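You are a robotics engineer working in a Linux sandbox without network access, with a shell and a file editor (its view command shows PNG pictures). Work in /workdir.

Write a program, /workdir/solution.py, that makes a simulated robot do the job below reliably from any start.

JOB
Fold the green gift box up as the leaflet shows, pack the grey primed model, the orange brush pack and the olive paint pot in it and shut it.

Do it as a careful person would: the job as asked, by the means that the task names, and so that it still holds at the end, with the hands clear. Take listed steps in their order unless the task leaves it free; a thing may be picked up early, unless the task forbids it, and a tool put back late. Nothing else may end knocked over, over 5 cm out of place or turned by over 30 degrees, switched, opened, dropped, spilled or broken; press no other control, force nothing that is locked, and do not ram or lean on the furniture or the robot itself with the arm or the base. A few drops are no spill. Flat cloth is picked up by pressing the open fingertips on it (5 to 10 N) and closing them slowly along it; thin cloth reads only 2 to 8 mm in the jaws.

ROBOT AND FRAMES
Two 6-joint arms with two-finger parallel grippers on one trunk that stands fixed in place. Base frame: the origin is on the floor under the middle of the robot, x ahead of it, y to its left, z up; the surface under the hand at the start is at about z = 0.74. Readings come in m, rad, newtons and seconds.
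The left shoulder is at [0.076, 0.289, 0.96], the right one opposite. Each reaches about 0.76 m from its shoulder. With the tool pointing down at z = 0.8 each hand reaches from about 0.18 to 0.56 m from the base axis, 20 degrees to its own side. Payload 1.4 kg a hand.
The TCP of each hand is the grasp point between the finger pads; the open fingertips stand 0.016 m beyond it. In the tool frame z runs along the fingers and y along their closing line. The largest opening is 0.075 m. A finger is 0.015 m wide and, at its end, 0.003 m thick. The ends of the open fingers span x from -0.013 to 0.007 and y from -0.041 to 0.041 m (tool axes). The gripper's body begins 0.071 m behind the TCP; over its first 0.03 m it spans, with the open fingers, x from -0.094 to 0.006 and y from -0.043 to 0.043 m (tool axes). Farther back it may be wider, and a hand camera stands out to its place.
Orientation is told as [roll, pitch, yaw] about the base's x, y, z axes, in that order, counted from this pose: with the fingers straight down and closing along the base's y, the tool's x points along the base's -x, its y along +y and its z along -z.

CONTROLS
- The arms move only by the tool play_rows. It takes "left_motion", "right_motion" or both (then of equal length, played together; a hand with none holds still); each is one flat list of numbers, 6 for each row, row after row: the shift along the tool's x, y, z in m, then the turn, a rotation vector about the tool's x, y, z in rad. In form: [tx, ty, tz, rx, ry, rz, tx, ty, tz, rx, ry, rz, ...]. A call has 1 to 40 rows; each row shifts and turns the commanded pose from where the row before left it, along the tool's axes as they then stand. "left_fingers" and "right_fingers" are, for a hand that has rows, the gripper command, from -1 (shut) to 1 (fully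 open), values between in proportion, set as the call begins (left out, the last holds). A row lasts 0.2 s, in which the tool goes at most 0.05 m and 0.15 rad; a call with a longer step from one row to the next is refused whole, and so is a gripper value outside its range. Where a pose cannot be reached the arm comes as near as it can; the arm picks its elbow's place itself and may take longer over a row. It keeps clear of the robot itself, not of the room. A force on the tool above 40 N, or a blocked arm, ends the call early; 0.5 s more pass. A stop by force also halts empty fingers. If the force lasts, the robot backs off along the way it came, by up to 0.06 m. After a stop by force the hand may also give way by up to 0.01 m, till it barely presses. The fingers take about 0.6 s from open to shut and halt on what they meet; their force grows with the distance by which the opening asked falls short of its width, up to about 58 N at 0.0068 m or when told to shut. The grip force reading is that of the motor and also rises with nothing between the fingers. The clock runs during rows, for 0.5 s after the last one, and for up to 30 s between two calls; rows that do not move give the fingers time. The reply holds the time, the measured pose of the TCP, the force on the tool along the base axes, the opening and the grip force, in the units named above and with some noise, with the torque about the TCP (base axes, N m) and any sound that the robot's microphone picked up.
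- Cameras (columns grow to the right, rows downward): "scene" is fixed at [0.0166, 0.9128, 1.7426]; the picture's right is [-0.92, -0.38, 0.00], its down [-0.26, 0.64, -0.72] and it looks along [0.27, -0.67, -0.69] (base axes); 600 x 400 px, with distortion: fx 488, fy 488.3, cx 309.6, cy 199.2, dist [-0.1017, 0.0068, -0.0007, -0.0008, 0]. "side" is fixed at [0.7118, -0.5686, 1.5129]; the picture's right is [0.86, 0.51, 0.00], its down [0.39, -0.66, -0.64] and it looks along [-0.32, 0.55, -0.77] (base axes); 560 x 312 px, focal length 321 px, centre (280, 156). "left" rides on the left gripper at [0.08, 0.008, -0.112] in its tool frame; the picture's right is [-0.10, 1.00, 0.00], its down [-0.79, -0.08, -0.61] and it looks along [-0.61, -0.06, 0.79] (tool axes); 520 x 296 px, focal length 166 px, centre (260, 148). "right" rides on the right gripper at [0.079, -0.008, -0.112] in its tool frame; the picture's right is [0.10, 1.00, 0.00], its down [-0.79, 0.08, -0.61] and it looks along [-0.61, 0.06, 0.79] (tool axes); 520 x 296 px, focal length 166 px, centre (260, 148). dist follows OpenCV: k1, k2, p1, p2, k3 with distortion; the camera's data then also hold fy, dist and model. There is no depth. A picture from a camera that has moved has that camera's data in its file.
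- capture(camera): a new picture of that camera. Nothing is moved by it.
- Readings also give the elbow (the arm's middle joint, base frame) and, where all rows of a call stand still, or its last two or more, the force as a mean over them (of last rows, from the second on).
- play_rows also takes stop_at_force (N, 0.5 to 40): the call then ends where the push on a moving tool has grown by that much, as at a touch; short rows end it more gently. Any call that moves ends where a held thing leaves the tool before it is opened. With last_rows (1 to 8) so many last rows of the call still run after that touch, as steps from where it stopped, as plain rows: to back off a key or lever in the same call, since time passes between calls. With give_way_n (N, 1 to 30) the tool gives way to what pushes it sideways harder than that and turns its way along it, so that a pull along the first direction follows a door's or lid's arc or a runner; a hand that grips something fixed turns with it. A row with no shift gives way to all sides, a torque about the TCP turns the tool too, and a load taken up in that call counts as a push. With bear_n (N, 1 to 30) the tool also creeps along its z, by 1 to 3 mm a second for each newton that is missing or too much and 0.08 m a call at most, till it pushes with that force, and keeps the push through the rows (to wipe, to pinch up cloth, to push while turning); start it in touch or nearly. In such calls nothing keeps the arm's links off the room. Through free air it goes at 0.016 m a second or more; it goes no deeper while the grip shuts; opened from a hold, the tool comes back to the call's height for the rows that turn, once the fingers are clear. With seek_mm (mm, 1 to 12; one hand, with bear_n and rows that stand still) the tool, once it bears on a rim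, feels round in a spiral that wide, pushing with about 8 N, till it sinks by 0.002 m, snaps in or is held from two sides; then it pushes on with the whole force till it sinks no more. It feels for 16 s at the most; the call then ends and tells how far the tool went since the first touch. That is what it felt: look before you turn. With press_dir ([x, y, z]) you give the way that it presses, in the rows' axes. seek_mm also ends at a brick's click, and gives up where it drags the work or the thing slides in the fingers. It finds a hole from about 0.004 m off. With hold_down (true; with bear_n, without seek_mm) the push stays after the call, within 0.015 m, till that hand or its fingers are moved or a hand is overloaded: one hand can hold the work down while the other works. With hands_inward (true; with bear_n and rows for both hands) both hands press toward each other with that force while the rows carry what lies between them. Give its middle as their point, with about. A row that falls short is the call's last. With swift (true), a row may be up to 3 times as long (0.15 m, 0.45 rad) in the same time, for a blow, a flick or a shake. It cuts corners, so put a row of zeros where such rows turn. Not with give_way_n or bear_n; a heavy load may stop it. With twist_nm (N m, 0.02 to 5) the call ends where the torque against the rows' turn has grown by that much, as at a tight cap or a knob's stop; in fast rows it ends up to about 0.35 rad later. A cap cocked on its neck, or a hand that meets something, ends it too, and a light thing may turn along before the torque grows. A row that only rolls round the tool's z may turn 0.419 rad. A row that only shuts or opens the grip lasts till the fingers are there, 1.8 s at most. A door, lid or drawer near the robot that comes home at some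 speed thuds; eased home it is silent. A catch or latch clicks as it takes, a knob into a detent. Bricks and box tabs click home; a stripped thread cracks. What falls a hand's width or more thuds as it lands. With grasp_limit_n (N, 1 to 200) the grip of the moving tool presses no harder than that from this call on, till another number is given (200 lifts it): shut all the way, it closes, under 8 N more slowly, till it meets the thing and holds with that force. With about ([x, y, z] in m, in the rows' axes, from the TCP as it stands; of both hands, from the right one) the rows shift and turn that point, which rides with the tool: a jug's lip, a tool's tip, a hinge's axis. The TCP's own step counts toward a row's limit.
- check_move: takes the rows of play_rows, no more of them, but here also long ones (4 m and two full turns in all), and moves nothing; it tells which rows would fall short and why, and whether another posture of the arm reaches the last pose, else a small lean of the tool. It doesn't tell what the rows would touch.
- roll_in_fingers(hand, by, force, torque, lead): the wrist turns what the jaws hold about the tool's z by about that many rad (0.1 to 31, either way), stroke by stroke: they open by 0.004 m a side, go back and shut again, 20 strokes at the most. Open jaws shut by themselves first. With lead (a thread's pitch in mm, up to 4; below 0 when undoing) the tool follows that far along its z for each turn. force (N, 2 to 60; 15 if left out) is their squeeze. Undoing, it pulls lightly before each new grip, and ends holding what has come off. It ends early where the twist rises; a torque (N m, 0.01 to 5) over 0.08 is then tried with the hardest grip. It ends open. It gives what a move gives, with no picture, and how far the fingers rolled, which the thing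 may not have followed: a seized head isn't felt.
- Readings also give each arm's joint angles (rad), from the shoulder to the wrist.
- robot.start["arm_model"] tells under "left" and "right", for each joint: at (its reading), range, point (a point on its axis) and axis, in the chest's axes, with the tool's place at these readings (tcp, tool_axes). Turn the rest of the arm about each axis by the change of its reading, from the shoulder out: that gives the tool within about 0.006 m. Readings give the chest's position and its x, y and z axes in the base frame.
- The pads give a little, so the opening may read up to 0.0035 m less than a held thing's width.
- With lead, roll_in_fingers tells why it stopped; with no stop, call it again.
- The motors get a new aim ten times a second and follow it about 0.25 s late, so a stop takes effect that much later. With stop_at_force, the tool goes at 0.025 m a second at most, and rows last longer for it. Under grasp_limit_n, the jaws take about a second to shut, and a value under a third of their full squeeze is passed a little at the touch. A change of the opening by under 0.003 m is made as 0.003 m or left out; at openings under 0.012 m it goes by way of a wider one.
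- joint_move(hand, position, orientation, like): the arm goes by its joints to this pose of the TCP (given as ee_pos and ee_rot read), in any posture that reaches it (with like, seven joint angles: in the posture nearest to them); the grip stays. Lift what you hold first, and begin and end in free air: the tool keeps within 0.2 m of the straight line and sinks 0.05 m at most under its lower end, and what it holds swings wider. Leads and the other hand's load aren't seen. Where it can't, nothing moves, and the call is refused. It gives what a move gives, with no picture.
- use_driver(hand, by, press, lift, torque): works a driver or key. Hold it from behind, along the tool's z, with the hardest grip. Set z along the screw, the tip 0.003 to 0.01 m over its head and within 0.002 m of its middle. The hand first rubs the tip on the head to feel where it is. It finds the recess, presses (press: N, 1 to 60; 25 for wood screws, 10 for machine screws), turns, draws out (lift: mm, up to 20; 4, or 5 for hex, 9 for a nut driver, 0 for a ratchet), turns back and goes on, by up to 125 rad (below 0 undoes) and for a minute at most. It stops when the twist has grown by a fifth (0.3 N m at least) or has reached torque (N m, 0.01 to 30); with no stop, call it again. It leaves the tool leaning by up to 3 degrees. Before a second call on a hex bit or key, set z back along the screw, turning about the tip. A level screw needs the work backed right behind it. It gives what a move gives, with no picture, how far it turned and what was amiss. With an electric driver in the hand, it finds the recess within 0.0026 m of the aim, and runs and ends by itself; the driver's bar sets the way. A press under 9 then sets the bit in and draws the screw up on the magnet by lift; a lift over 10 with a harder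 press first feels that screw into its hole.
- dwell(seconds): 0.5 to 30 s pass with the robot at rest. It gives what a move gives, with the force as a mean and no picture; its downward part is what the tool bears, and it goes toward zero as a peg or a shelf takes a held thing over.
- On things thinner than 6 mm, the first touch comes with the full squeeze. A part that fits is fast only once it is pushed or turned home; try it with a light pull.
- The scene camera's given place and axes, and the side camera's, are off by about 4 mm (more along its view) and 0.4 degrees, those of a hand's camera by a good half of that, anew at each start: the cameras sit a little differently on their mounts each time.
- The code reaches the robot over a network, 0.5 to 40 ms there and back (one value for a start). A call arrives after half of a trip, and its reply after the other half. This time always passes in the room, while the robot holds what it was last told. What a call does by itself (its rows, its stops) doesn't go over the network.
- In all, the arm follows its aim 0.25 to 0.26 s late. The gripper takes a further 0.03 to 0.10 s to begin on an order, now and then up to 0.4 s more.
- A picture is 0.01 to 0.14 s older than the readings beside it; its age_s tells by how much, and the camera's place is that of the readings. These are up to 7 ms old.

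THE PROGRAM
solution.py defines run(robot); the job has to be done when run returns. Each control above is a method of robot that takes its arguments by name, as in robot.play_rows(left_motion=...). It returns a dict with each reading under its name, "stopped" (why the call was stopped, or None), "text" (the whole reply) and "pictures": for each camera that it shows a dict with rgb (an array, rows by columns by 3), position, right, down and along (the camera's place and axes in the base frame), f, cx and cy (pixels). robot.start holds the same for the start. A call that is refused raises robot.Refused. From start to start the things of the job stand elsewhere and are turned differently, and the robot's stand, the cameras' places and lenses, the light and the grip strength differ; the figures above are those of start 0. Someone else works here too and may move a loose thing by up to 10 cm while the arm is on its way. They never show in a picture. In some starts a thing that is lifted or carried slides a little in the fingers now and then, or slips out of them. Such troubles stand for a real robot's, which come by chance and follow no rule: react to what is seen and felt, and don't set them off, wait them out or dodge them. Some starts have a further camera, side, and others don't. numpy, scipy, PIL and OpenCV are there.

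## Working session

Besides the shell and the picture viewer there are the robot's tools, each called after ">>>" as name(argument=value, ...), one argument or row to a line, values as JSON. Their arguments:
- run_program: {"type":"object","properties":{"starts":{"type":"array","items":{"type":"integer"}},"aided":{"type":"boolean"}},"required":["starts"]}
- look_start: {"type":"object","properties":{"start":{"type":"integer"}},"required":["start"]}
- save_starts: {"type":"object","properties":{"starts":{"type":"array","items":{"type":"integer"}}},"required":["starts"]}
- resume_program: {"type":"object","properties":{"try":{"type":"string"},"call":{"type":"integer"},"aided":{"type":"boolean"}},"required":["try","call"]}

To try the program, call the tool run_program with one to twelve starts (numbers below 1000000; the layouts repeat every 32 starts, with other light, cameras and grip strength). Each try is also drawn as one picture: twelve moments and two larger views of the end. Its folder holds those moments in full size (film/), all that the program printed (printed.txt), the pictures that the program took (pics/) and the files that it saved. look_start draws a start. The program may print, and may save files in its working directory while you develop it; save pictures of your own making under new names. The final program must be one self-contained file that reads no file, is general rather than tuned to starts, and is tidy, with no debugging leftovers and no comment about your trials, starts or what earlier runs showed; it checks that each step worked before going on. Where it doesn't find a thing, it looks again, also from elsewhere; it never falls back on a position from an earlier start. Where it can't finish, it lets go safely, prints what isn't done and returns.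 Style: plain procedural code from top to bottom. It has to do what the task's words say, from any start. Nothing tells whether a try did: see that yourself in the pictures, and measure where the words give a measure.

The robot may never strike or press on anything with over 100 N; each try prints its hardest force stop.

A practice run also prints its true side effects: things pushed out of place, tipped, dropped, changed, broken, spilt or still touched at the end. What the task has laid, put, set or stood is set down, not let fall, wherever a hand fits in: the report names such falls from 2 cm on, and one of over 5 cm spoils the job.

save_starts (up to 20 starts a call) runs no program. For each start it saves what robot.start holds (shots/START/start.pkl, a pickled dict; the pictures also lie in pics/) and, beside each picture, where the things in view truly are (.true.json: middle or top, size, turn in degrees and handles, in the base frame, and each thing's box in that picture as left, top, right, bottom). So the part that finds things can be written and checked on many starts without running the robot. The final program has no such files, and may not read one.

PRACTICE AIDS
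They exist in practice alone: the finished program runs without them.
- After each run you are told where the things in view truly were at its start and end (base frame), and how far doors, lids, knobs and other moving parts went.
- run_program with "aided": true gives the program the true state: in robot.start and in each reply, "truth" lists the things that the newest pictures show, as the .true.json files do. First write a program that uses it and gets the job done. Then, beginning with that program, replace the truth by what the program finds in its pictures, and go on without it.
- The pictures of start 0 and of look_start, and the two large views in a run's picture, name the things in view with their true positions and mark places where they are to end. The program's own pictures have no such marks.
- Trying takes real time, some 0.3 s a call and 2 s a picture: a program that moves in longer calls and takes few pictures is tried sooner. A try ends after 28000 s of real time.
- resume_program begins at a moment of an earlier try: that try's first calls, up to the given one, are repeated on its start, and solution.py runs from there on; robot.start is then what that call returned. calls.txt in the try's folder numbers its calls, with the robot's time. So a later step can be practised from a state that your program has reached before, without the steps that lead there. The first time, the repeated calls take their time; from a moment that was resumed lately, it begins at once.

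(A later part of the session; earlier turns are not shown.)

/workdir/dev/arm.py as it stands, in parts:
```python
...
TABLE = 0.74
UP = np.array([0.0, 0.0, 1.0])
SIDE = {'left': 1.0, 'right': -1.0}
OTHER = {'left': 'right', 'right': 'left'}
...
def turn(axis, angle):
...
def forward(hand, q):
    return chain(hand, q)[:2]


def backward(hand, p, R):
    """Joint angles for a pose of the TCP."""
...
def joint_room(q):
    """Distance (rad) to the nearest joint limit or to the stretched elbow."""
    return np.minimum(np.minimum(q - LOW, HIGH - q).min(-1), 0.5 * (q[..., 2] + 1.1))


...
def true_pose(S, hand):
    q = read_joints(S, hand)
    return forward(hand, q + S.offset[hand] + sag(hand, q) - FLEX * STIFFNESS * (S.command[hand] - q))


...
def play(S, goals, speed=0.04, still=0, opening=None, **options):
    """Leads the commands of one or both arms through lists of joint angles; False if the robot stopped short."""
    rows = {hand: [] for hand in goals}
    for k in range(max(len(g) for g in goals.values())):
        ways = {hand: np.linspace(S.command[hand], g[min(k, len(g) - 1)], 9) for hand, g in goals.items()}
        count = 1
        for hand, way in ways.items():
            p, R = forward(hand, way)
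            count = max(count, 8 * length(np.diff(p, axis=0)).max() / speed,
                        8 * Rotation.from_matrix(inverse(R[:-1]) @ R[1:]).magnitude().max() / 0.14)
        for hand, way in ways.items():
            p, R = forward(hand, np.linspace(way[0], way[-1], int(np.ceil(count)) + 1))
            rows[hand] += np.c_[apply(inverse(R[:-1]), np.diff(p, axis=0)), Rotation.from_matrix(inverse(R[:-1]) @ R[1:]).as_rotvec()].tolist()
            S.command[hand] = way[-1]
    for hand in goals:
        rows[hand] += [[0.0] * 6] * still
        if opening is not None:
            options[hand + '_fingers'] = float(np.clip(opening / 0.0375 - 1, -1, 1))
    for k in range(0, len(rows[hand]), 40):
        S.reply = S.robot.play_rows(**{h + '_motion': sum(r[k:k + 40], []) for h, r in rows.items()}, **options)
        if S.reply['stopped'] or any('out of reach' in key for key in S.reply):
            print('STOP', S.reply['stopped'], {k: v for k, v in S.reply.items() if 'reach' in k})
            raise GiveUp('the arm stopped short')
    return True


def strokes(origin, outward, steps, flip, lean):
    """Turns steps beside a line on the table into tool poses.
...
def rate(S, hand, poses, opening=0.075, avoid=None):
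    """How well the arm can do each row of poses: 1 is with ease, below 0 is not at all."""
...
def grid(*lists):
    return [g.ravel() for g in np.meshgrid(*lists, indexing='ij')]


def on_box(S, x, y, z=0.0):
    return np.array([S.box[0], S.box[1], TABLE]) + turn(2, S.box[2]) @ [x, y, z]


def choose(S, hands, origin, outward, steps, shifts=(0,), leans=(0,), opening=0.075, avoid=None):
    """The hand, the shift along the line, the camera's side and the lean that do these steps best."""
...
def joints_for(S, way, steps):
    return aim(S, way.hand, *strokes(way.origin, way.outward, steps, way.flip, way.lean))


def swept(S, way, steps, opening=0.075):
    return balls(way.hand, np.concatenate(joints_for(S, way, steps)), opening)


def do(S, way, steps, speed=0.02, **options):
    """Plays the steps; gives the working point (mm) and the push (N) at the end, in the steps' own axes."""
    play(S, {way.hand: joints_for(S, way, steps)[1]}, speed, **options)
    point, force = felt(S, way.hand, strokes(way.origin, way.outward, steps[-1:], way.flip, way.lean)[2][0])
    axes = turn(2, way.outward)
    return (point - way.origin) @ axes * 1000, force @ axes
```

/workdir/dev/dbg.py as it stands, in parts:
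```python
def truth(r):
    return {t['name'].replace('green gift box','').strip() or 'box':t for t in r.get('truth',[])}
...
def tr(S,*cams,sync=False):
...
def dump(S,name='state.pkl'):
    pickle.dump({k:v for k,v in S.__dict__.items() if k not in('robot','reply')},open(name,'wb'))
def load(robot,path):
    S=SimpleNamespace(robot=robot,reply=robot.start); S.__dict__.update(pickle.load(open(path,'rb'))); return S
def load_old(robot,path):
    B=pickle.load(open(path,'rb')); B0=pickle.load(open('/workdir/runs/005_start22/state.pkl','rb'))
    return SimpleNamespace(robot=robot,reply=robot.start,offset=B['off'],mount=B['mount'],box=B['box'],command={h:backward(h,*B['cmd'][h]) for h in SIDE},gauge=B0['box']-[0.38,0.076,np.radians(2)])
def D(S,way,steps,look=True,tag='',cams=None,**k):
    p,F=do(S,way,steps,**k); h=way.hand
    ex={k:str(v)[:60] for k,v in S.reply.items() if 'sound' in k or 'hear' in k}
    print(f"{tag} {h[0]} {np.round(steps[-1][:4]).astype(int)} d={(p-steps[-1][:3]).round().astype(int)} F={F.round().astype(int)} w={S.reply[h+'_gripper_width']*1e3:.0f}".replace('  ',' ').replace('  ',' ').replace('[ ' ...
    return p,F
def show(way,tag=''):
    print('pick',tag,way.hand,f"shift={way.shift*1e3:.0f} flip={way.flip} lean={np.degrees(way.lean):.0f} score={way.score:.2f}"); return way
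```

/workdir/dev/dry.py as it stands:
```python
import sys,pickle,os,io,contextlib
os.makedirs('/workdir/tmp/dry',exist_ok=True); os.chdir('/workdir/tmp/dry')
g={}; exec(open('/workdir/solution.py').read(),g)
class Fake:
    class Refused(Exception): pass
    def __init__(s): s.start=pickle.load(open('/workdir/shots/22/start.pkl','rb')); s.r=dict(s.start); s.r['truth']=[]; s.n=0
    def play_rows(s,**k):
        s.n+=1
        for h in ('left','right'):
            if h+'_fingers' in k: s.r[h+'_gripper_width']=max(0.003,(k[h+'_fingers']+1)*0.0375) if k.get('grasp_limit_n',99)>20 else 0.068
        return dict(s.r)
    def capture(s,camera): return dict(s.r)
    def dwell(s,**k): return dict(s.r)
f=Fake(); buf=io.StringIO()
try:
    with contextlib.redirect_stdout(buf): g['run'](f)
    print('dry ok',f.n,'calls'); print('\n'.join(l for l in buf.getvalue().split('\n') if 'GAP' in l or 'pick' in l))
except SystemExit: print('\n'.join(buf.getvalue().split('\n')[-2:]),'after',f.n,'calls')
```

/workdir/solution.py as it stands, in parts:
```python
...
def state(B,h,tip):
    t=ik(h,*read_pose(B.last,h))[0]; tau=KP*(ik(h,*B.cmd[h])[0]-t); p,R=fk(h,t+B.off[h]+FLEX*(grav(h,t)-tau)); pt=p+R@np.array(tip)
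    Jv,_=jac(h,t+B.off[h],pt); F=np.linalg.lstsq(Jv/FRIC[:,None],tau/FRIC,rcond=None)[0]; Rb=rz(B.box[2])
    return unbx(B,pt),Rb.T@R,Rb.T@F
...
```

```bash
cd /workdir; cat > dev/ops.py <<'EOF'
def arc(angle, radius, *more):
    return (radius * np.cos(np.radians(angle)), 0, 3 + radius * np.sin(np.radians(angle))) + more


def home(S, hand):
    return backward(hand, np.array([0.25, 0.42 * SIDE[hand], 0.95]), np.diag([-1.0, 1, -1]))


def lifted(hand, q, height):
    p, R = forward(hand, q)
    for rise in np.arange(max(TABLE + height - p[2], 0), 0, -0.02):
        up = backward(hand, p + rise * UP, R)
        if joint_room(up) > 0.03:
            return up
    return q


def travel(S, hand, goal, height=0.12, **options):
    play(S, {hand: [lifted(hand, S.command[hand], height), lifted(hand, goal, height), goal]}, 0.045, **options)


def park(S, hand):
    travel(S, hand, home(S, hand))


def approach(S, way, step, **options):
    travel(S, way.hand, joints_for(S, way, [step])[1][0], **options)


def plan_hold(S, hand, spots, avoid, push):
    k, outward, lean = grid(np.arange(len(spots)), np.arange(8) * np.pi / 4, np.radians([-20, 0, 20, 35]))
    origins = np.array([on_box(S, *spot) for spot in spots])[k]
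    ways = []
    for tilt in (0, 20, 35):
        steps = [(0, 0, 80, tilt), (0, 0, 3, tilt, 0, 0, 0, -push)]
        score = rate(S, hand, strokes(origins, outward, steps, 1 + 0 * lean, lean), 0, avoid)
        merit = score - 0.3 * np.hypot(lean, np.radians(tilt))
        i = merit.argmax()
        ways.append(SimpleNamespace(hand=hand, origin=origins[i], outward=outward[i], flip=1, lean=lean[i], shift=0, tilt=tilt, push=push, score=score[i], merit=merit[i]))
    return max(ways, key=lambda way: way.merit)


def hold(S, way):
    approach(S, way, (0, 0, 60, way.tilt), opening=0, grasp_limit_n=20)
    do(S, way, [(0, 0, 3, way.tilt), (0, 0, 3, way.tilt, 0, 0, 0, -way.push)], 0.025)


def unhold(S, way):
    do(S, way, [(0, 0, 3, way.tilt), (0, 0, 70, way.tilt)], 0.03)
    park(S, way.hand)


def pinch_steps(edge, push=18):
    x = edge - 70
    return [(x, 0, 50, -2.5, -38), (x, 0, 4.5, -2.5, -38), (x, 0, 4.5, -2.5, -38, 0, 0, -push), (x, 0, 4.5, -2.5, -36, 0, 0, -push), (x, 0, 4.5, 19, -33, 0, 0, -push)]


def pinch(S, way, edge, push=18):
    steps = pinch_steps(edge, push); x = edge - 70
    approach(S, way, steps[0], opening=0.075, still=1)
    D(S, way, steps[1:3], look=False)
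    D(S, way, steps[3:4], opening=0, grasp_limit_n=push / 2, still=4, look=False)
    w = S.reply[way.hand + '_gripper_width'] * 500 + 1
    D(S, way, [(x, 0, 4.5, a, -f, 0, 0, -push) for a, f in zip(np.linspace(-2.5, 19, 5)[1:], np.linspace(w, w - 2, 5)[1:])], still=3, tag='tilt')
    D(S, way, [(x, 0, 4.5, 19, -38, 0, 0, -10), (x, 0, 4.5, 19, -38), (x, 0, 40, 0, -38)], opening=0.075)
EOF
cat > dev/mk.sh <<'EOF'
cd /workdir; cat dev/arm.py dev/ops.py dev/dbg.py dev/$1.py > solution.py; python3 dev/dry.py
EOF
cat > dev/e15.py <<'EOF'
def run(robot):
    S=load_old(robot,'/workdir/runs/027_start22/state.pkl'); print(tr(S,'left',sync=True))
    HB=('left','right'); sh=(-50,-25,0,25,50); u=S.box[2]+np.pi
    corners=[(x,y) for x in (-0.045,0,0.045) for y in (-0.055,0,0.055)]
    w=show(choose(S,HB,on_box(S,-0.092,0),u,pinch_steps(49),sh,(-15,0,15)),'pinch')
    if w.hand!='left': park(S,'left')
    park(S,'right'); pinch(S,w,49); tr(S,w.hand,sync=True)
    ST=[(60,0,40,-4,37.5),(60,0,3,-4,37.5),(49,0,3,-4,37.5,-6,0,0),(45,0,12,-4,37.5,-7,0,2),(35,0,28,-4,37.5,-5,0,1.5),(15,0,34,-4,37.5,-5,0,0),(3,0,34,-4,37.5,-5,0,0)]
    w=show(choose(S,(w.hand,),on_box(S,-0.092,0),u,ST,sh,(-25,-12,0,12,25)),'stroke')
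    approach(S,w,ST[0]); H=show(plan_hold(S,OTHER[w.hand],corners,swept(S,w,ST),16),'hold'); hold(S,H)
    D(S,w,ST[1:2],look=False)
    for q in ST[2:]: D(S,w,[q],speed=0.012)
    D(S,w,[(55,0,30,-4,37.5)],still=2); unhold(S,H); tr(S,w.hand,sync=True)
    OV=[arc(85,30,-5),arc(110,30,20,0,0,0,-6),arc(133,30,43,0,0,0,-6)]
    h=w.hand; w=show(choose(S,HB,on_box(S,-0.092,0),u,OV,sh,(-35,-25,-12,0,12,25,35)),'over')
    if w.hand!=h: park(S,h)
    approach(S,w,(10,0,70,-5),opening=0.075)
    D(S,w,[(10,0,30,-5)],look=False); D(S,w,OV[:1],opening=0,grasp_limit_n=200,still=3)
    D(S,w,[arc(a,30,a-90,0,0,0,-6) for a in (95,108,120,133)],still=10)
    D(S,w,[arc(a,30,a-90,0,0,0,-2) for a in (120,108,95,82)],look=False)
    D(S,w,[arc(82,30,-8)],opening=0.04,still=2,look=False); D(S,w,[(5,0,80,-5)])
    tr(S,w.hand,sync=True); park(S,w.hand); dump(S)
EOF
sh dev/mk.sh e15
```

```text
dry ok 26 calls
pick pinch left shift=25 flip=-1 lean=-15 score=1.00
pick stroke left shift=0 flip=-1 lean=0 score=0.98
pick hold right shift=0 flip=1 lean=20 score=-0.18
pick over left shift=0 flip=-1 lean=25 score=1.00
```

```bash
cd /workdir; cat >> dev/ops.py <<'EOF'


FLOOR_SPOTS = [(x, y) for x in (-0.05, 0, 0.05) for y in (-0.055, 0, 0.055)]


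def choose_pair(S, hands, origin, outward, steps, held, shifts, leans, opening, spots, push, walls=None):
    """A way to do the steps, and a way for the other hand to hold the card down during the steps in held."""
    shift, flip, lean = grid(np.array(shifts) / 1000, (1, -1), np.radians(leans))
    origins = origin + shift[:, None] * turn(2, outward)[:, 1]
    ways = []
    for hand in hands:
        score = rate(S, hand, strokes(origins, outward, steps, flip, lean), opening)
        merit = score - 0.8 * np.abs(lean) - 2 * np.abs(shift)
        ways += [SimpleNamespace(hand=hand, origin=origins[k], outward=outward, flip=flip[k], lean=lean[k], shift=shift[k], score=score[k], merit=merit[k]) for k in range(len(score))]
    best = None
    for way in sorted(ways, key=lambda way: -way.merit)[:12]:
        if best and way.merit + 0.95 < best[0].merit + best[1].merit:
            break
        holder = plan_hold(S, OTHER[way.hand], spots, swept(S, way, held, opening), push)
        if not best or way.merit + holder.merit > best[0].merit + best[1].merit:
            best = way, holder
    return best
EOF
cat > dev/e15.py <<'EOF'
def run(robot):
    S=load_old(robot,'/workdir/runs/027_start22/state.pkl'); print(tr(S,'left',sync=True))
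    HB=('left','right'); sh=(-50,-25,0,25,50); u=S.box[2]+np.pi
    w=show(choose(S,HB,on_box(S,-0.092,0),u,pinch_steps(49),sh,(-15,0,15)),'pinch')
    if w.hand!='left': park(S,'left')
    park(S,'right'); pinch(S,w,49); tr(S,w.hand,sync=True); h=w.hand
    ST=[(60,0,40,-8,25),(60,0,3,-8,25),(49,0,3,-8,25,-6,0,0),(45,0,12,-8,25,-7,0,2),(36,0,24,-8,25,-5,0,1.5),(27,0,30,-8,25,-4,0,0.5),arc(85,30,-5)]
    OV=[arc(110,30,20,0,0,0,-6),arc(133,30,43,0,0,0,-6)]
    t=time.time(); w,H=choose_pair(S,HB,on_box(S,-0.092,0),u,ST+OV,ST,sh,(-25,-12,0,12,25),0.05,FLOOR_SPOTS,16); show(w,time.time()-t); show(H)
    if w.hand!=h: park(S,h)
    approach(S,w,ST[0],opening=0.05); hold(S,H)
    D(S,w,ST[1:2],look=False)
    for q in ST[2:-1]: D(S,w,[q],speed=0.012)
    D(S,w,ST[-1:],opening=0,grasp_limit_n=200,still=2); unhold(S,H)
    D(S,w,[arc(a,30,a-90,0,0,0,-6) for a in (95,108,120,133)],still=10)
    D(S,w,[arc(a,30,a-90,0,0,0,-2) for a in (120,108,95,82)],look=False)
    D(S,w,[arc(82,30,-8)],opening=0.04,still=2,look=False); D(S,w,[(5,0,80,-5)])
    tr(S,w.hand,sync=True); park(S,w.hand); dump(S)
EOF
sh dev/mk.sh e15
```

```text
dry ok 22 calls
pick pinch left shift=25 flip=-1 lean=-15 score=1.00
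pick 0.6638510227203369 left shift=50 flip=-1 lean=25 score=0.90
pick  right shift=0 flip=1 lean=-20 score=1.00
```

>>> resume_program(
  try="027_start22",
  call=75,
  aided=true,
)

```text
start 22: the program ran to its end; ended at 140 s after 34 calls; force stops 0; side effects: none; picture: runs/031_start22/film.png
truly, at the start (base frame, m): green gift box middle [0.38, 0.076, 0.741], turned 2.0 degrees; grey primed model middle [0.477, -0.145, 0.757], turned -62.0 degrees; green gift box inside top [0.38, 0.078, 0.743], turned 2.0 degrees; orange brush pack middle [0.321, -0.212, 0.75], turned 0.0 degrees; olive paint pot middle [0.309, -0.15, 0.756], turned -64.0 degrees; green gift box left side middle [0.264, 0.073, 0.741], turned to 0.0 degrees (shut 90.0, open 0.0); green gift box left back ear middle [0.261, 0.173, 0.741], turned to 0.0 degrees (shut 90.0, open 0.0); green gift box back wall middle [0.377, 0.177, 0.741], turned to -0.0 degrees (shut 90.0, open 0.0); green gift box inner wall middle [0.384, -0.081, 0.741], turned to -0.0 degrees (shut 90.0, open 0.0); green gift box wall top middle [0.383, -0.053, 0.741], turned to -0.0 degrees (shut 90.0, open 0.0); green gift box left front ear middle [0.267, -0.03, 0.741], turned to -0.0 degrees (shut 90.0, open 0.0); green gift box front wall middle [0.383, -0.025, 0.741], turned to -0.0 degrees (shut 90.0, open 0.0); green gift box left lid wing middle [0.268, 0.273, 0.741], turned to 0.0 degrees (shut 90.0, open 0.0); green gift box lid middle [0.374, 0.273, 0.741], turned to 0.0 degrees (shut 90.0, open 0.0); green gift box right side middle [0.496, 0.079, 0.741], turned to 0.0 degrees (shut 90.0, open 0.0); green gift box right back ear middle [0.493, 0.18, 0.741], turned to 0.0 degrees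 (shut 90.0, open 0.0)
truly, at the end (base frame, m): green gift box middle [0.384, 0.089, 0.742], turned 3.0 degrees; grey primed model middle [0.477, -0.145, 0.757], turned -62.0 degrees; green gift box inside top [0.384, 0.09, 0.743], turned 3.0 degrees; orange brush pack middle [0.321, -0.212, 0.75], turned 0.0 degrees; olive paint pot middle [0.309, -0.15, 0.756], turned -64.0 degrees; green gift box lid flap middle [0.368, 0.377, 0.742], turned to 0.0 degrees (shut 90.0, open 0.0); green gift box left lid wing middle [0.267, 0.283, 0.742], turned to 0.1 degrees (shut 90.0, open 0.0); green gift box lid middle [0.373, 0.286, 0.742], turned to -0.0 degrees (shut 90.0, open 0.0); blue box lid middle [0.436, -0.545, 0.757], turned -90.0 degrees; green gift box left back ear middle [0.262, 0.183, 0.742], turned to 0.2 degrees (shut 90.0, open 0.0); green gift box right lid wing middle [0.478, 0.295, 0.742], turned to 0.0 degrees (shut 90.0, open 0.0); green gift box back wall middle [0.378, 0.19, 0.742], turned to 0.0 degrees (shut 90.0, open 0.0); green gift box right back ear middle [0.477, 0.195, 0.765], turned to -1.2 degrees (shut 90.0, open 0.0); green gift box left side middle [0.268, 0.082, 0.742], turned to 0.5 degrees (shut 90.0, open 0.0); green gift box inner wall middle [0.393, -0.068, 0.742], turned to 0.0 degrees (shut 90.0, open 0.0); green gift box right side middle [0.482, 0.094, 0.765], turned to 74.0 degrees (shut 90.0, open 0.0)
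truly, parts that move: green gift box left side turns from 90 (shut) to 0 (open) degrees: 0 at the start, 0 to 0.5 on the way, 0.5 at the end; green gift box left back ear turns from 90 (shut) to 0 (open) degrees: 0 at the start, 0 to 0.2 on the way, 0.2 at the end; green gift box back wall turns from 90 (shut) to 0 (open) degrees: -0 at the start, -0 to -0 on the way, 0 at the end; green gift box inner wall turns from 90 (shut) to 0 (open) degrees: -0 at the start, -0 to -0 on the way, 0 at the end; green gift box wall top turns from 90 (shut) to 0 (open) degrees: -0 at the start, -0 to -0 on the way, 0 at the end; green gift box left front ear turns from 90 (shut) to 0 (open) degrees: -0 at the start, -0 to -0 on the way, 0 at the end; green gift box front wall turns from 90 (shut) to 0 (open) degrees: -0 at the start, -0 to -0 on the way, 0 at the end; green gift box left lid wing turns from 90 (shut) to 0 (open) degrees: 0 at the start, 0 to 0.1 on the way, 0.1 at the end
 RS=74 box=[ 8  7 -1  0]
pick pinch left shift=0 flip=-1 lean=-15 score=1.00
 l [-21 0 4 -2] d=[4 2 1] F=[-1 -1 -19] w=75  
 l [-21 0 4 -2] d=[4 2 1] F=[-1 -1 -19] w=69  
tilt l [-21 0 4 19] d=[-5 4 -2] F=[0 0 -17] w=40   box=[-2  0  0 -1]
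 l [-21 0 40 0] d=[-1 0 -1] F=[0 0 1] w=74  
pick 0.27692222595214844 left shift=25 flip=-1 lean=25 score=0.96
pick  right shift=0 flip=1 lean=-20 score=1.00
 l [60 0 3 -8] d=[-1 0 2] F=[0 1 -3] w=49  
 l [49 0 3 -8] d=[-2 0 2] F=[-6 0 -1] w=50  
 l [45 0 12 -8] d=[-41 14 16] F=[-3 1 -1] w=49   box=[ 4  2 -2 -1]
 l [36 0 24 -8] d=[-39 15 15] F=[0 -1 1] w=49  
 l [27 0 30 -8] d=[-31 9 10] F=[0 -1 1] w=49  
 l [3 0 33 -5] d=[1 0 1] F=[0 0 -1] w=0  
 l [-20 0 25 43] d=[-8 -5 -18] F=[0 0 -1] w=0  
 l [4 0 33 -8] d=[4 -7 -6] F=[0 0 0] w=0  
 l [4 0 33 -8] d=[1 -1 -2] F=[0 0 1] w=40  
 l [5 0 80 -5] d=[0 -1 -2] F=[0 0 1] w=40
```

```bash
cd /workdir; cat > dev/e16.py <<'EOF'
def run(robot):
    S=load(robot,'/workdir/runs/031_start22/state.pkl'); tr(S,'left',sync=True)
    u=S.box[2]+np.pi; x=-21
    for lean,H,N,t0 in ((0,12,24,-2.5),(0,9,18,-2.5),(0,6,14,-2.5),(-15,12,24,-2.5),(15,12,24,-2.5),(-8,12,20,-2.5),(0,18,24,-2.5),(0,9,18,-4),(0,9,18,-1.5),(0,25,28,-2.5)):
        w=SimpleNamespace(hand='left',origin=on_box(S,-0.092,0),outward=u,flip=-1,lean=np.radians(lean))
        approach(S,w,(x,0,20,t0,-38),opening=0.075,still=1,height=0.02 if S.command['left'][1]>-0.2 and S.reply['left_ee_pos'][2]<0.8 else 0.1)
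        p,F=do(S,w,[(x,0,4.5,t0,-38),(x,0,4.5,t0,-38,0,0,-N)])
        p1,F=do(S,w,[(x,0,4.5,t0,-36,0,0,-N)],opening=0,grasp_limit_n=H,still=4); w1=S.reply['left_gripper_width']; g=S.reply['left_grasp_force']; f=w1*500+1
        R=true_pose(S,'left')[1]; tl=np.degrees(np.arcsin(R[2,1]))
        p2,F=do(S,w,[(x,0,4.5,a,-f,0,0,-N) for a in (1.5,5.5)],still=1); w2=S.reply['left_gripper_width']
        d=truth(robot.capture(camera='left'))
        print(lean,H,N,t0,p.round(1),f'tilt={tl:.1f} w={w1*1e3:.1f} g={g:.0f} -> w={w2*1e3:.1f}',p2.round(1),'LS',d.get('left side',{}).get('now'))
        do(S,w,[(x,0,4.5,5,-38,0,0,-10),(x,0,4.5,5,-38),(x,0,20,0,-38)],opening=0.075); tr(S,'left',sync=True)
EOF
sh dev/mk.sh e16; tail -1 runs/031_start22/calls.txt
```

```text
dry ok 50 calls

109 140.2 s play_rows
```

>>> resume_program(
  try="031_start22",
  call=109,
  aided=true,
)

```text
start 22: the program crashed; ended at 159 s after 17 calls; force stops 1, the hardest at 40 N; side effects: gift is still touched; picture: runs/032_start22/film.png
truly, at the start (base frame, m): green gift box middle [0.38, 0.076, 0.741], turned 2.0 degrees; grey primed model middle [0.477, -0.145, 0.757], turned -62.0 degrees; green gift box inside top [0.38, 0.078, 0.743], turned 2.0 degrees; orange brush pack middle [0.321, -0.212, 0.75], turned 0.0 degrees; olive paint pot middle [0.309, -0.15, 0.756], turned -64.0 degrees; green gift box left side middle [0.264, 0.073, 0.741], turned to 0.0 degrees (shut 90.0, open 0.0); green gift box left back ear middle [0.261, 0.173, 0.741], turned to 0.0 degrees (shut 90.0, open 0.0); green gift box back wall middle [0.377, 0.177, 0.741], turned to -0.0 degrees (shut 90.0, open 0.0); green gift box inner wall middle [0.384, -0.081, 0.741], turned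 to -0.0 degrees (shut 90.0, open 0.0); green gift box wall top middle [0.383, -0.053, 0.741], turned to -0.0 degrees (shut 90.0, open 0.0); green gift box left front ear middle [0.267, -0.03, 0.741], turned to -0.0 degrees (shut 90.0, open 0.0); green gift box front wall middle [0.383, -0.025, 0.741], turned to -0.0 degrees (shut 90.0, open 0.0); green gift box left lid wing middle [0.268, 0.273, 0.741], turned to 0.0 degrees (shut 90.0, open 0.0); green gift box lid middle [0.374, 0.273, 0.741], turned to 0.0 degrees (shut 90.0, open 0.0); green gift box right side middle [0.496, 0.079, 0.741], turned to 0.0 degrees (shut 90.0, open 0.0); green gift box right back ear middle [0.493, 0.18, 0.741], turned to 0.0 degrees (shut 90.0, open 0.0)
truly, at the end (base frame, m): green gift box middle [0.38, 0.088, 0.742], turned 3.0 degrees; grey primed model middle [0.477, -0.145, 0.757], turned -62.0 degrees; green gift box inside top [0.38, 0.09, 0.743], turned 3.0 degrees; orange brush pack middle [0.321, -0.212, 0.75], turned 0.0 degrees; olive paint pot middle [0.309, -0.15, 0.756], turned -64.0 degrees; green gift box left side middle [0.264, 0.082, 0.742], turned to 0.0 degrees (shut 90.0, open 0.0); green gift box left back ear middle [0.259, 0.182, 0.742], turned to 0.2 degrees (shut 90.0, open 0.0); green gift box left front ear middle [0.27, -0.02, 0.742], turned to 0.0 degrees (shut 90.0, open 0.0); green gift box back wall middle [0.375, 0.189, 0.742], turned to 0.0 degrees (shut 90.0, open 0.0); green gift box front wall middle [0.386, -0.013, 0.742], turned to 0.0 degrees (shut 90.0, open 0.0); green gift box wall top middle [0.387, -0.041, 0.742], turned to 0.0 degrees (shut 90.0, open 0.0); green gift box inner wall middle [0.389, -0.068, 0.742], turned to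 0.0 degrees (shut 90.0, open 0.0); green gift box left lid wing middle [0.264, 0.282, 0.742], turned to 0.1 degrees (shut 90.0, open 0.0); green gift box right side middle [0.479, 0.093, 0.765], turned to 73.9 degrees (shut 90.0, open 0.0); green gift box lid middle [0.37, 0.285, 0.742], turned to -0.0 degrees (shut 90.0, open 0.0); green gift box right back ear middle [0.474, 0.194, 0.765], turned to -1.2 degrees (shut 90.0, open 0.0)
truly, parts that move: green gift box left side turns from 90 (shut) to 0 (open) degrees: 0 at the start, 0 to 10.9 on the way, 0 at the end; green gift box left back ear turns from 90 (shut) to 0 (open) degrees: 0 at the start, 0 to 0.2 on the way, 0.2 at the end; green gift box back wall turns from 90 (shut) to 0 (open) degrees: -0 at the start, -0 to -0 on the way, 0 at the end; green gift box inner wall turns from 90 (shut) to 0 (open) degrees: -0 at the start, -0 to -0 on the way, 0 at the end; green gift box wall top turns from 90 (shut) to 0 (open) degrees: -0 at the start, -0 to -0 on the way, 0 at the end; green gift box left front ear turns from 90 (shut) to 0 (open) degrees: -0 at the start, -0 to -0 on the way, 0 at the end; green gift box front wall turns from 90 (shut) to 0 (open) degrees: -0 at the start, -0 to -0 on the way, 0 at the end; green gift box left lid wing turns from 90 (shut) to 0 (open) degrees: 0 at the start, 0 to 0.1 on the way, 0.1 at the end
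0 12 24 -2.5 [-18.9  -0.    4.1] tilt=2.2 w=65.1 g=15 -> w=64.8 [-19.2   0.7   4.8] LS 10.9
0 9 18 -2.5 [-18.3  -0.5   4.6] tilt=2.2 w=61.8 g=9 -> w=61.3 [-15.6  -0.9   4.3] LS 10.7
STOP stopped in row 3 (left hand): the force on the tool passed its limit at 40 N (the readings are from after the stop); the commanded pose is now the measured one {}
Traceback (most recent call last):
  File "solution.py", line 383, in run
    p,F=do(S,w,[(x,0,4.5,t0,-38),(x,0,4.5,t0,-38,0,0,-N)])
        ~~^^^^^^^^^^^^^^^^^^^^^^^^^^^^^^^^^^^^^^^^^^^^^^^^
  File "solution.py", line 258, in do
    play(S, {way.hand: joints_for(S, way, steps)[1]}, speed, **options)
    ~~~~^^^^^^^^^^^^^^^^^^^^^^^^^^^^^^^^^^^^^^^^^^^^^^^^^^^^^^^^^^^^^^^
  File "solution.py", line 195, in play
    raise GiveUp('the arm stopped short')
<run_path>.GiveUp: the arm stopped short
```

```bash
cd /workdir; python3 - <<'EOF'
s=open('dev/arm.py').read()
s=s.replace("""    for k in range(max(len(g) for g in goals.values())):
""","""    for k, pace in enumerate(np.broadcast_to(speed, max(len(g) for g in goals.values()))):
""").replace("max() / speed,","max() / pace,")
open('dev/arm.py','w').write(s)
s=open('dev/e16.py').read()
s=s.replace("(0,12,24,-2.5),(0,9,18,-2.5),","").replace("do(S,w,[(x,0,4.5,t0,-38),(x,0,4.5,t0,-38,0,0,-N)])","do(S,w,[(x,0,3.5,t0,-38),(x,0,4.5,t0,-38,0,0,-4),(x,0,4.5,t0,-38,0,0,-N)],speed=(0.006,0.008,0.02))")
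open('dev/e16.py','w').write(s)
EOF
sh dev/mk.sh e16
```

```text
dry ok 40 calls
```

>>> resume_program(
  try="031_start22",
  call=109,
  aided=true,
)

```text
start 22: the program crashed; ended at 163 s after 17 calls; force stops 0; side effects: gift is still touched; picture: runs/033_start22/film.png
truly, at the start (base frame, m): green gift box middle [0.38, 0.076, 0.741], turned 2.0 degrees; grey primed model middle [0.477, -0.145, 0.757], turned -62.0 degrees; green gift box inside top [0.38, 0.078, 0.743], turned 2.0 degrees; orange brush pack middle [0.321, -0.212, 0.75], turned 0.0 degrees; olive paint pot middle [0.309, -0.15, 0.756], turned -64.0 degrees; green gift box left side middle [0.264, 0.073, 0.741], turned to 0.0 degrees (shut 90.0, open 0.0); green gift box left back ear middle [0.261, 0.173, 0.741], turned to 0.0 degrees (shut 90.0, open 0.0); green gift box back wall middle [0.377, 0.177, 0.741], turned to -0.0 degrees (shut 90.0, open 0.0); green gift box inner wall middle [0.384, -0.081, 0.741], turned to -0.0 degrees (shut 90.0, open 0.0); green gift box wall top middle [0.383, -0.053, 0.741], turned to -0.0 degrees (shut 90.0, open 0.0); green gift box left front ear middle [0.267, -0.03, 0.741], turned to -0.0 degrees (shut 90.0, open 0.0); green gift box front wall middle [0.383, -0.025, 0.741], turned to -0.0 degrees (shut 90.0, open 0.0); green gift box left lid wing middle [0.268, 0.273, 0.741], turned to 0.0 degrees (shut 90.0, open 0.0); green gift box lid middle [0.374, 0.273, 0.741], turned to 0.0 degrees (shut 90.0, open 0.0); green gift box right side middle [0.496, 0.079, 0.741], turned to 0.0 degrees (shut 90.0, open 0.0); green gift box right back ear middle [0.493, 0.18, 0.741], turned to 0.0 degrees (shut 90.0, open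 0.0)
truly, at the end (base frame, m): green gift box middle [0.381, 0.088, 0.741], turned 3.0 degrees; grey primed model middle [0.477, -0.145, 0.757], turned -62.0 degrees; green gift box inside top [0.381, 0.09, 0.743], turned 3.0 degrees; orange brush pack middle [0.321, -0.212, 0.75], turned 0.0 degrees; olive paint pot middle [0.309, -0.15, 0.756], turned -64.0 degrees; green gift box left side middle [0.265, 0.082, 0.742], turned to 0.0 degrees (shut 90.0, open 0.0); green gift box left back ear middle [0.26, 0.182, 0.742], turned to 0.2 degrees (shut 90.0, open 0.0); green gift box left front ear middle [0.271, -0.021, 0.742], turned to 0.0 degrees (shut 90.0, open 0.0); green gift box back wall middle [0.376, 0.189, 0.741], turned to 0.0 degrees (shut 90.0, open 0.0); green gift box front wall middle [0.386, -0.013, 0.742], turned to 0.0 degrees (shut 90.0, open 0.0); green gift box wall top middle [0.388, -0.041, 0.742], turned to 0.0 degrees (shut 90.0, open 0.0); green gift box left lid wing middle [0.265, 0.282, 0.742], turned to 0.1 degrees (shut 90.0, open 0.0); green gift box inner wall middle [0.389, -0.068, 0.742], turned to 0.0 degrees (shut 90.0, open 0.0); green gift box right side middle [0.479, 0.093, 0.765], turned to 73.9 degrees (shut 90.0, open 0.0); green gift box lid middle [0.371, 0.285, 0.741], turned to 0.0 degrees (shut 90.0, open 0.0); green gift box right back ear middle [0.474, 0.194, 0.765], turned to -1.2 degrees (shut 90.0, open 0.0)
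truly, parts that move: green gift box left side turns from 90 (shut) to 0 (open) degrees: 0 at the start, 0 to 9.9 on the way, 0 at the end; green gift box left back ear turns from 90 (shut) to 0 (open) degrees: 0 at the start, 0 to 0.2 on the way, 0.2 at the end; green gift box back wall turns from 90 (shut) to 0 (open) degrees: -0 at the start, -0 to -0 on the way, 0 at the end; green gift box inner wall turns from 90 (shut) to 0 (open) degrees: -0 at the start, -0 to -0 on the way, 0 at the end; green gift box wall top turns from 90 (shut) to 0 (open) degrees: -0 at the start, -0 to -0 on the way, 0 at the end; green gift box left front ear turns from 90 (shut) to 0 (open) degrees: -0 at the start, -0 to -0 on the way, 0 at the end; green gift box front wall turns from 90 (shut) to 0 (open) degrees: -0 at the start, -0 to -0 on the way, 0 at the end; green gift box left lid wing turns from 90 (shut) to 0 (open) degrees: 0 at the start, 0 to 0.1 on the way, 0.1 at the end
0 6 14 -2.5 [-19.5   1.2   4.1] tilt=2.4 w=64.8 g=6 -> w=64.5 [-18.    0.3   4. ] LS 9.9
-15 12 24 -2.5 [-20.3   1.    5.8] tilt=2.1 w=73.7 g=11 -> w=54.8 [-28.5   1.5   5.6] LS 0.0
STOP None {'left hand out of reach, approached as far as the arm can': "row 9 (row 9: the arm would meet the robot's body; short by 0.018 m and 0.07 rad)"}
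Traceback (most recent call last):
  File "solution.py", line 383, in run
    p,F=do(S,w,[(x,0,3.5,t0,-38),(x,0,4.5,t0,-38,0,0,-4),(x,0,4.5,t0,-38,0,0,-N)],speed=(0.006,0.008,0.02))
        ~~^^^^^^^^^^^^^^^^^^^^^^^^^^^^^^^^^^^^^^^^^^^^^^^^^^^^^^^^^^^^^^^^^^^^^^^^^^^^^^^^^^^^^^^^^^^^^^^^^
  File "solution.py", line 258, in do
    play(S, {way.hand: joints_for(S, way, steps)[1]}, speed, **options)
    ~~~~^^^^^^^^^^^^^^^^^^^^^^^^^^^^^^^^^^^^^^^^^^^^^^^^^^^^^^^^^^^^^^^
  File "solution.py", line 195, in play
    raise GiveUp('the arm stopped short')
<run_path>.GiveUp: the arm stopped short
```

```bash
cd /workdir; cat > tmp/study.py <<'EOF'
exec(open('dev/arm.py').read()); exec(open('dev/ops.py').read())
S=SimpleNamespace(offset={h:np.zeros(6) for h in SIDE})
def ops():
    y=S.box[2]; o={}; sh=(-55,-25,0,25,55); HB=('left','right')
    for n,s in (('near',-1),('far',1)):
        org=on_box(S,0.092*s,0); u=y+(s<0)*np.pi
        o[n+'P']=choose(S,HB,org,u,pinch_steps(49,16),sh)
        o[n+'WP']=choose(S,HB,on_box(S,0.087*s,0.21),u,pinch_steps(40,16),(-20,0,20))
    o['IWP']=choose(S,HB,on_box(S,0,-0.13),y-np.pi/2,pinch_steps(49,16),sh)
    o['FLP']=choose(S,HB,on_box(S,0,0.26),y+np.pi/2,pinch_steps(49,16),sh)
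    return o
for yaw in (-35,-15,0,15,30,45):
  print('yaw',yaw)
  for x in (0.34,0.37,0.40,0.43,0.46):
    s=''
    for y in (0.0,0.1,0.2,0.3):
        S.box=np.array([x,y,np.radians(yaw)]); o=ops()
        s+=' | '+''.join('%s%s'%(w.hand[0],'-' if w.score<0 else '#' if w.score>=0.999 else int(w.score*10)) for w in o.values())
    print(x,s)
print(list(o))
EOF
python3 tmp/study.py
```

```text
yaw -35
0.34  | r#l#r#l9r8l# | l8l#l#l#l#l# | l#l#l#l#l#l# | l#l#l#l6l#l#
0.37  | r#l#r#l-r#l# | l#l#l#l8l#l# | l#l#l#l-l#l# | l#l#l#l-l#l8
0.4  | l#l#r9l-r#l# | l#l#l8l-l#l# | l#l#l#l-l#l7 | l#l#l#l-l#l5
0.43  | l#l#r9l-r#l- | l#l#l-l-l#l- | l#l#l#l-l#l- | l#l-l#l-l#l-
0.46  | l#l7l-l-r#l- | l#l0l-l-l#l- | l#l-l9l-l#l- | l#l-l9l-l#l-
yaw -15
0.34  | r2l#r9l#r#l# | r-l#l#l#l#l# | r-l#l#l#l#l# | l-l#l#l#l#l#
0.37  | r#l#l#l#r#l# | r6l#l#l#l#l# | l4l#l#l#l#l# | l7l#l#l9l#l#
0.4  | r#l#r4l9r#l# | l#l#l#l#l#l# | l#l#l#l#l#l# | l#l#l#l-l#l9
0.43  | l#l#l-l-r#l# | l#l#l-l6l#l# | l#l#l#l9l#l# | l#l#l#l-l#l7
0.46  | l#l#l-l-r#l# | l#l#l-l-l#l# | l#l#l-l-l#l# | l#l#l#l-l#l-
yaw 0
0.34  | l-r-l#l#r#l# | r-r-l#l#l#l# | r-l-l#l#l#l# | r-l#l#l#l#l#
0.37  | l3l2l6l#r#l# | r4l0l#l#l#l# | l-l4l#l#l#l# | l-l#l#l#l#l#
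0.4  | l#l#l1l#r#l# | l#l#l#l#r#l# | l9l#l#l#l#l# | l7l#l#l#l#l#
0.43  | l#l#l-l#r#l# | l#l#l#l#r9l# | l#l#l#l#l#l# | l#l#l#l#l#l#
0.46  | l#l#l-l#r#l# | l#l#l-l#r9l# | l#l#l4l9l#l# | l#l#l4l-l#l#
yaw 15
0.34  | l2r-l9l#r#l# | l-r-l#l#l#l# | l-l-l#l#l#l# | l-l3l#l#l#l#
0.37  | l#r-l#l#r#l# | l9l-l#l#r#l# | l8l-l#l#l#l# | l7l5l#l#l#l#
0.4  | l#l1l4l#r#l# | l#l-l#l#r#l# | l#l-l#l#l#l# | l#l5l#l#l#l#
0.43  | l#l9r-l#r#l# | l#l9l#l#r#l# | l#l7l#l#l#l# | l#l#l#l#l#l#
0.46  | r#l#r-l#r#l# | l#l#l1l#r3l# | l#l#l#l#l#l# | l#l#l#l#l#l#
yaw 30
0.34  | l#r-l#l#r#l- | l#r-l#l#l#r- | l#l-l#l#l#l- | l9l-l#l#l#l#
0.37  | l#r-l#l#r#l1 | l#r-l#l#l#l3 | l#l-l#l#l#l4 | l#l-l#l#l#l#
0.4  | l#r-l#l#r#l# | l#l-l#l#r#l# | l#l-l#l#l#l# | l#l-l#l#l#l9
0.43  | l#l2l4l#r#l# | l#l1l#l#r9l# | l#l-l#l#l#l# | l#l-l#l#l#l#
0.46  | r#l#r-l#r#l# | l#l#l8l#l-l# | l#l9l#l#l0l# | l#l7l#l#l#l#
yaw 45
0.34  | l9r-l#l-r#r- | l#r-l#l-l#r- | l#l-l#l-l#r- | l#l-l#l2l#l-
0.37  | l#l-l#l4r#r- | l#r-l#l3r#l- | l#l-l#l1l#r- | l#l-l#l#l#l1
0.4  | l#l-l#l#r#r- | l#r-l#l#r2r- | l#l-l#l#l#l- | l#l-l#l#l#l8
0.43  | r#l-l#l#r#l1 | l#l-l#l#l-l4 | l#l-l#l#l#l5 | l#l-l#l#l#l#
0.46  | r#l0l5l#l-l# | l#l0l#l#l-l# | l#l-l#l#l1l# | l#l-l#l#l6l#
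['nearP', 'nearWP', 'farP', 'farWP', 'IWP', 'FLP']
```

```bash
cd /workdir; python3 - <<'EOF'
s=open('dev/ops.py').read()
s=s.replace("push=18","push=16").replace("""    D(S, way, steps[1:3], look=False)""","""    do(S, way, [(x, 0, 14, -2.5, -38), (x, 0, 3.5, -2.5, -38), steps[2]], (0.03, 0.006, 0.015))""")
s=s.replace("do(S, way, [(0, 0, 3, way.tilt), (0, 0, 3, way.tilt, 0, 0, 0, -way.push)], 0.025)","do(S, way, [(0, 0, 14, way.tilt), (0, 0, 2, way.tilt), (0, 0, 3, way.tilt, 0, 0, 0, -way.push)], (0.03, 0.006, 0.02))")
open('dev/ops.py','w').write(s)
s=open('dev/e15.py').read()
s=s.replace("load_old(robot,'/workdir/runs/027_start22/state.pkl')","load(robot,'/workdir/runs/031_start22/state.pkl')").replace("sh,(-15,0,15))","sh)").replace("park(S,'right'); pinch","pinch")
s=s.replace("D(S,w,ST[1:2],look=False)","do(S,w,[(60,0,14,-8,25),ST[1]],(0.03,0.006))")
open('dev/e15.py','w').write(s)
EOF
sh dev/mk.sh e15
```

```text
dry ok 21 calls
pick pinch left shift=50 flip=-1 lean=0 score=0.85
pick 0.5031931400299072 left shift=0 flip=-1 lean=25 score=0.96
pick  right shift=0 flip=1 lean=0 score=1.00
```

>>> resume_program(
  try="031_start22",
  call=109,
  aided=true,
)

```text
start 22: the program ran to its end; ended at 185 s after 33 calls; force stops 0; side effects: none; picture: runs/034_start22/film.png
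truly, at the start (base frame, m): green gift box middle [0.38, 0.076, 0.741], turned 2.0 degrees; grey primed model middle [0.477, -0.145, 0.757], turned -62.0 degrees; green gift box inside top [0.38, 0.078, 0.743], turned 2.0 degrees; orange brush pack middle [0.321, -0.212, 0.75], turned 0.0 degrees; olive paint pot middle [0.309, -0.15, 0.756], turned -64.0 degrees; green gift box left side middle [0.264, 0.073, 0.741], turned to 0.0 degrees (shut 90.0, open 0.0); green gift box left back ear middle [0.261, 0.173, 0.741], turned to 0.0 degrees (shut 90.0, open 0.0); green gift box back wall middle [0.377, 0.177, 0.741], turned to -0.0 degrees (shut 90.0, open 0.0); green gift box inner wall middle [0.384, -0.081, 0.741], turned to -0.0 degrees (shut 90.0, open 0.0); green gift box wall top middle [0.383, -0.053, 0.741], turned to -0.0 degrees (shut 90.0, open 0.0); green gift box left front ear middle [0.267, -0.03, 0.741], turned to -0.0 degrees (shut 90.0, open 0.0); green gift box front wall middle [0.383, -0.025, 0.741], turned to -0.0 degrees (shut 90.0, open 0.0); green gift box left lid wing middle [0.268, 0.273, 0.741], turned to 0.0 degrees (shut 90.0, open 0.0); green gift box lid middle [0.374, 0.273, 0.741], turned to 0.0 degrees (shut 90.0, open 0.0); green gift box right side middle [0.496, 0.079, 0.741], turned to 0.0 degrees (shut 90.0, open 0.0); green gift box right back ear middle [0.493, 0.18, 0.741], turned to 0.0 degrees (shut 90.0, open 0.0)
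truly, at the end (base frame, m): green gift box middle [0.381, 0.088, 0.742], turned 3.0 degrees; grey primed model middle [0.477, -0.145, 0.757], turned -62.0 degrees; green gift box inside top [0.381, 0.09, 0.743], turned 3.0 degrees; orange brush pack middle [0.321, -0.212, 0.75], turned 0.0 degrees; olive paint pot middle [0.309, -0.15, 0.756], turned -64.0 degrees; green gift box lid flap middle [0.367, 0.376, 0.742], turned to 0.0 degrees (shut 90.0, open 0.0); green gift box left lid wing middle [0.266, 0.283, 0.742], turned to 0.1 degrees (shut 90.0, open 0.0); green gift box lid middle [0.372, 0.285, 0.742], turned to -0.0 degrees (shut 90.0, open 0.0); blue box lid middle [0.436, -0.545, 0.757], turned -90.0 degrees; green gift box left back ear middle [0.261, 0.183, 0.742], turned to 0.2 degrees (shut 90.0, open 0.0); green gift box right lid wing middle [0.477, 0.293, 0.742], turned to 0.0 degrees (shut 90.0, open 0.0); green gift box back wall middle [0.376, 0.189, 0.742], turned to 0.0 degrees (shut 90.0, open 0.0); green gift box right back ear middle [0.475, 0.193, 0.765], turned to -1.2 degrees (shut 90.0, open 0.0); green gift box left side middle [0.265, 0.082, 0.742], turned to 0.4 degrees (shut 90.0, open 0.0); green gift box inner wall middle [0.389, -0.068, 0.742], turned to 0.0 degrees (shut 90.0, open 0.0); green gift box right side middle [0.48, 0.093, 0.765], turned to 73.9 degrees (shut 90.0, open 0.0)
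truly, parts that move: green gift box left side turns from 90 (shut) to 0 (open) degrees: 0 at the start, 0 to 0.5 on the way, 0.4 at the end; green gift box left back ear turns from 90 (shut) to 0 (open) degrees: 0 at the start, 0 to 0.2 on the way, 0.2 at the end; green gift box back wall turns from 90 (shut) to 0 (open) degrees: -0 at the start, -0 to -0 on the way, 0 at the end; green gift box inner wall turns from 90 (shut) to 0 (open) degrees: -0 at the start, -0 to -0 on the way, 0 at the end; green gift box wall top turns from 90 (shut) to 0 (open) degrees: -0 at the start, -0 to -0 on the way, 0 at the end; green gift box left front ear turns from 90 (shut) to 0 (open) degrees: -0 at the start, -0 to -0 on the way, 0 at the end; green gift box front wall turns from 90 (shut) to 0 (open) degrees: -0 at the start, -0 to -0 on the way, 0 at the end; green gift box left lid wing turns from 90 (shut) to 0 (open) degrees: 0 at the start, 0 to 0.1 on the way, 0.1 at the end

pick pinch left shift=50 flip=-1 lean=0 score=0.85
 l [-21 0 4 -2] d=[2 1 0] F=[0 0 -17] w=73  
tilt l [-21 0 4 19] d=[-5 3 -3] F=[0 0 -15] w=45   box=[-2 -1  0 -1]
 l [-21 0 40 0] d=[0 0 -1] F=[0 0 0] w=74  
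pick 0.26518917083740234 left shift=0 flip=-1 lean=25 score=0.84
pick  right shift=0 flip=1 lean=0 score=1.00
 l [49 0 3 -8] d=[-45 17 17] F=[0 0 -1] w=49  
 l [45 0 12 -8] d=[-54 23 22] F=[1 -1 3] w=49  
 l [36 0 24 -8] d=[-40 16 15] F=[1 -1 3] w=49  
 l [27 0 30 -8] d=[-32 11 11] F=[0 -1 1] w=49  
 l [3 0 33 -5] d=[-1 0 1] F=[0 0 0] w=0  
 l [-20 0 25 43] d=[-11 -4 -19] F=[0 0 -1] w=0  
 l [4 0 33 -8] d=[6 -6 -5] F=[0 0 0] w=0  
 l [4 0 33 -8] d=[1 -1 -1] F=[0 0 0] w=40  
 l [5 0 80 -5] d=[1 0 0] F=[0 0 0] w=40
```

```bash
cd /workdir; cat > dev/e16.py <<'EOF'
def run(robot):
    S=load(robot,'/workdir/runs/031_start22/state.pkl'); tr(S,'left',sync=True)
    u=S.box[2]+np.pi; x=-21
    for lean,H,N,t0,dx in ((0,8,16,-2.5,0),(0,8,16,-2.5,3),(0,8,16,-2.5,-3),(0,10,20,-2.5,0),(0,6,16,-2.5,0),(0,8,16,-4.5,0),(0,8,16,-1,0),(-6,8,16,-2.5,0),(6,8,16,-2.5,0),(-15,8,16,-2.5,0),(0,12,16,-2.5,0)):
        w=SimpleNamespace(hand='left',origin=on_box(S,-0.092-dx/1000,-0.04),outward=u,flip=-1,lean=np.radians(lean))
        approach(S,w,(x,0,14,t0,-38),opening=0.075,still=1,height=0.02 if S.reply['left_ee_pos'][2]<0.8 else 0.1)
        p,F=do(S,w,[(x,0,3.5,t0,-38),(x,0,4.5,t0,-38,0,0,-N)],speed=(0.006,0.015))
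        p1,F=do(S,w,[(x,0,4.5,t0,-31,0,0,-N)],opening=0.061,grasp_limit_n=200,still=1); w1=S.reply['left_gripper_width']; g=S.reply['left_grasp_force']
        p1,F=do(S,w,[(x+3,0,4.5,t0,-31,0,0,-N)],opening=0,grasp_limit_n=H,still=2); w3=S.reply['left_gripper_width']; g3=S.reply['left_grasp_force']; f=w3*500+1
        p2,F=do(S,w,[(x+4,0,4.5,a,-f,0,0,-N) for a in (1.5,5.5)],still=1); w2=S.reply['left_gripper_width']
        d=truth(robot.capture(camera='left'))
        print(lean,H,N,t0,dx,p.round(),f'w={w1*1e3:.1f} g={g:.0f} w={w3*1e3:.1f} g={g3:.0f}',p1.round(),f'-> w={w2*1e3:.1f}',p2.round(),'LS',d.get('left side',{}).get('now'))
        do(S,w,[(x,0,4.5,5,-38,0,0,-8),(x,0,4.5,5,-38),(x,0,20,0,-38)],opening=0.075); tr(S,'left',sync=True)
EOF
sh dev/mk.sh e16
```

```text
dry ok 66 calls
```

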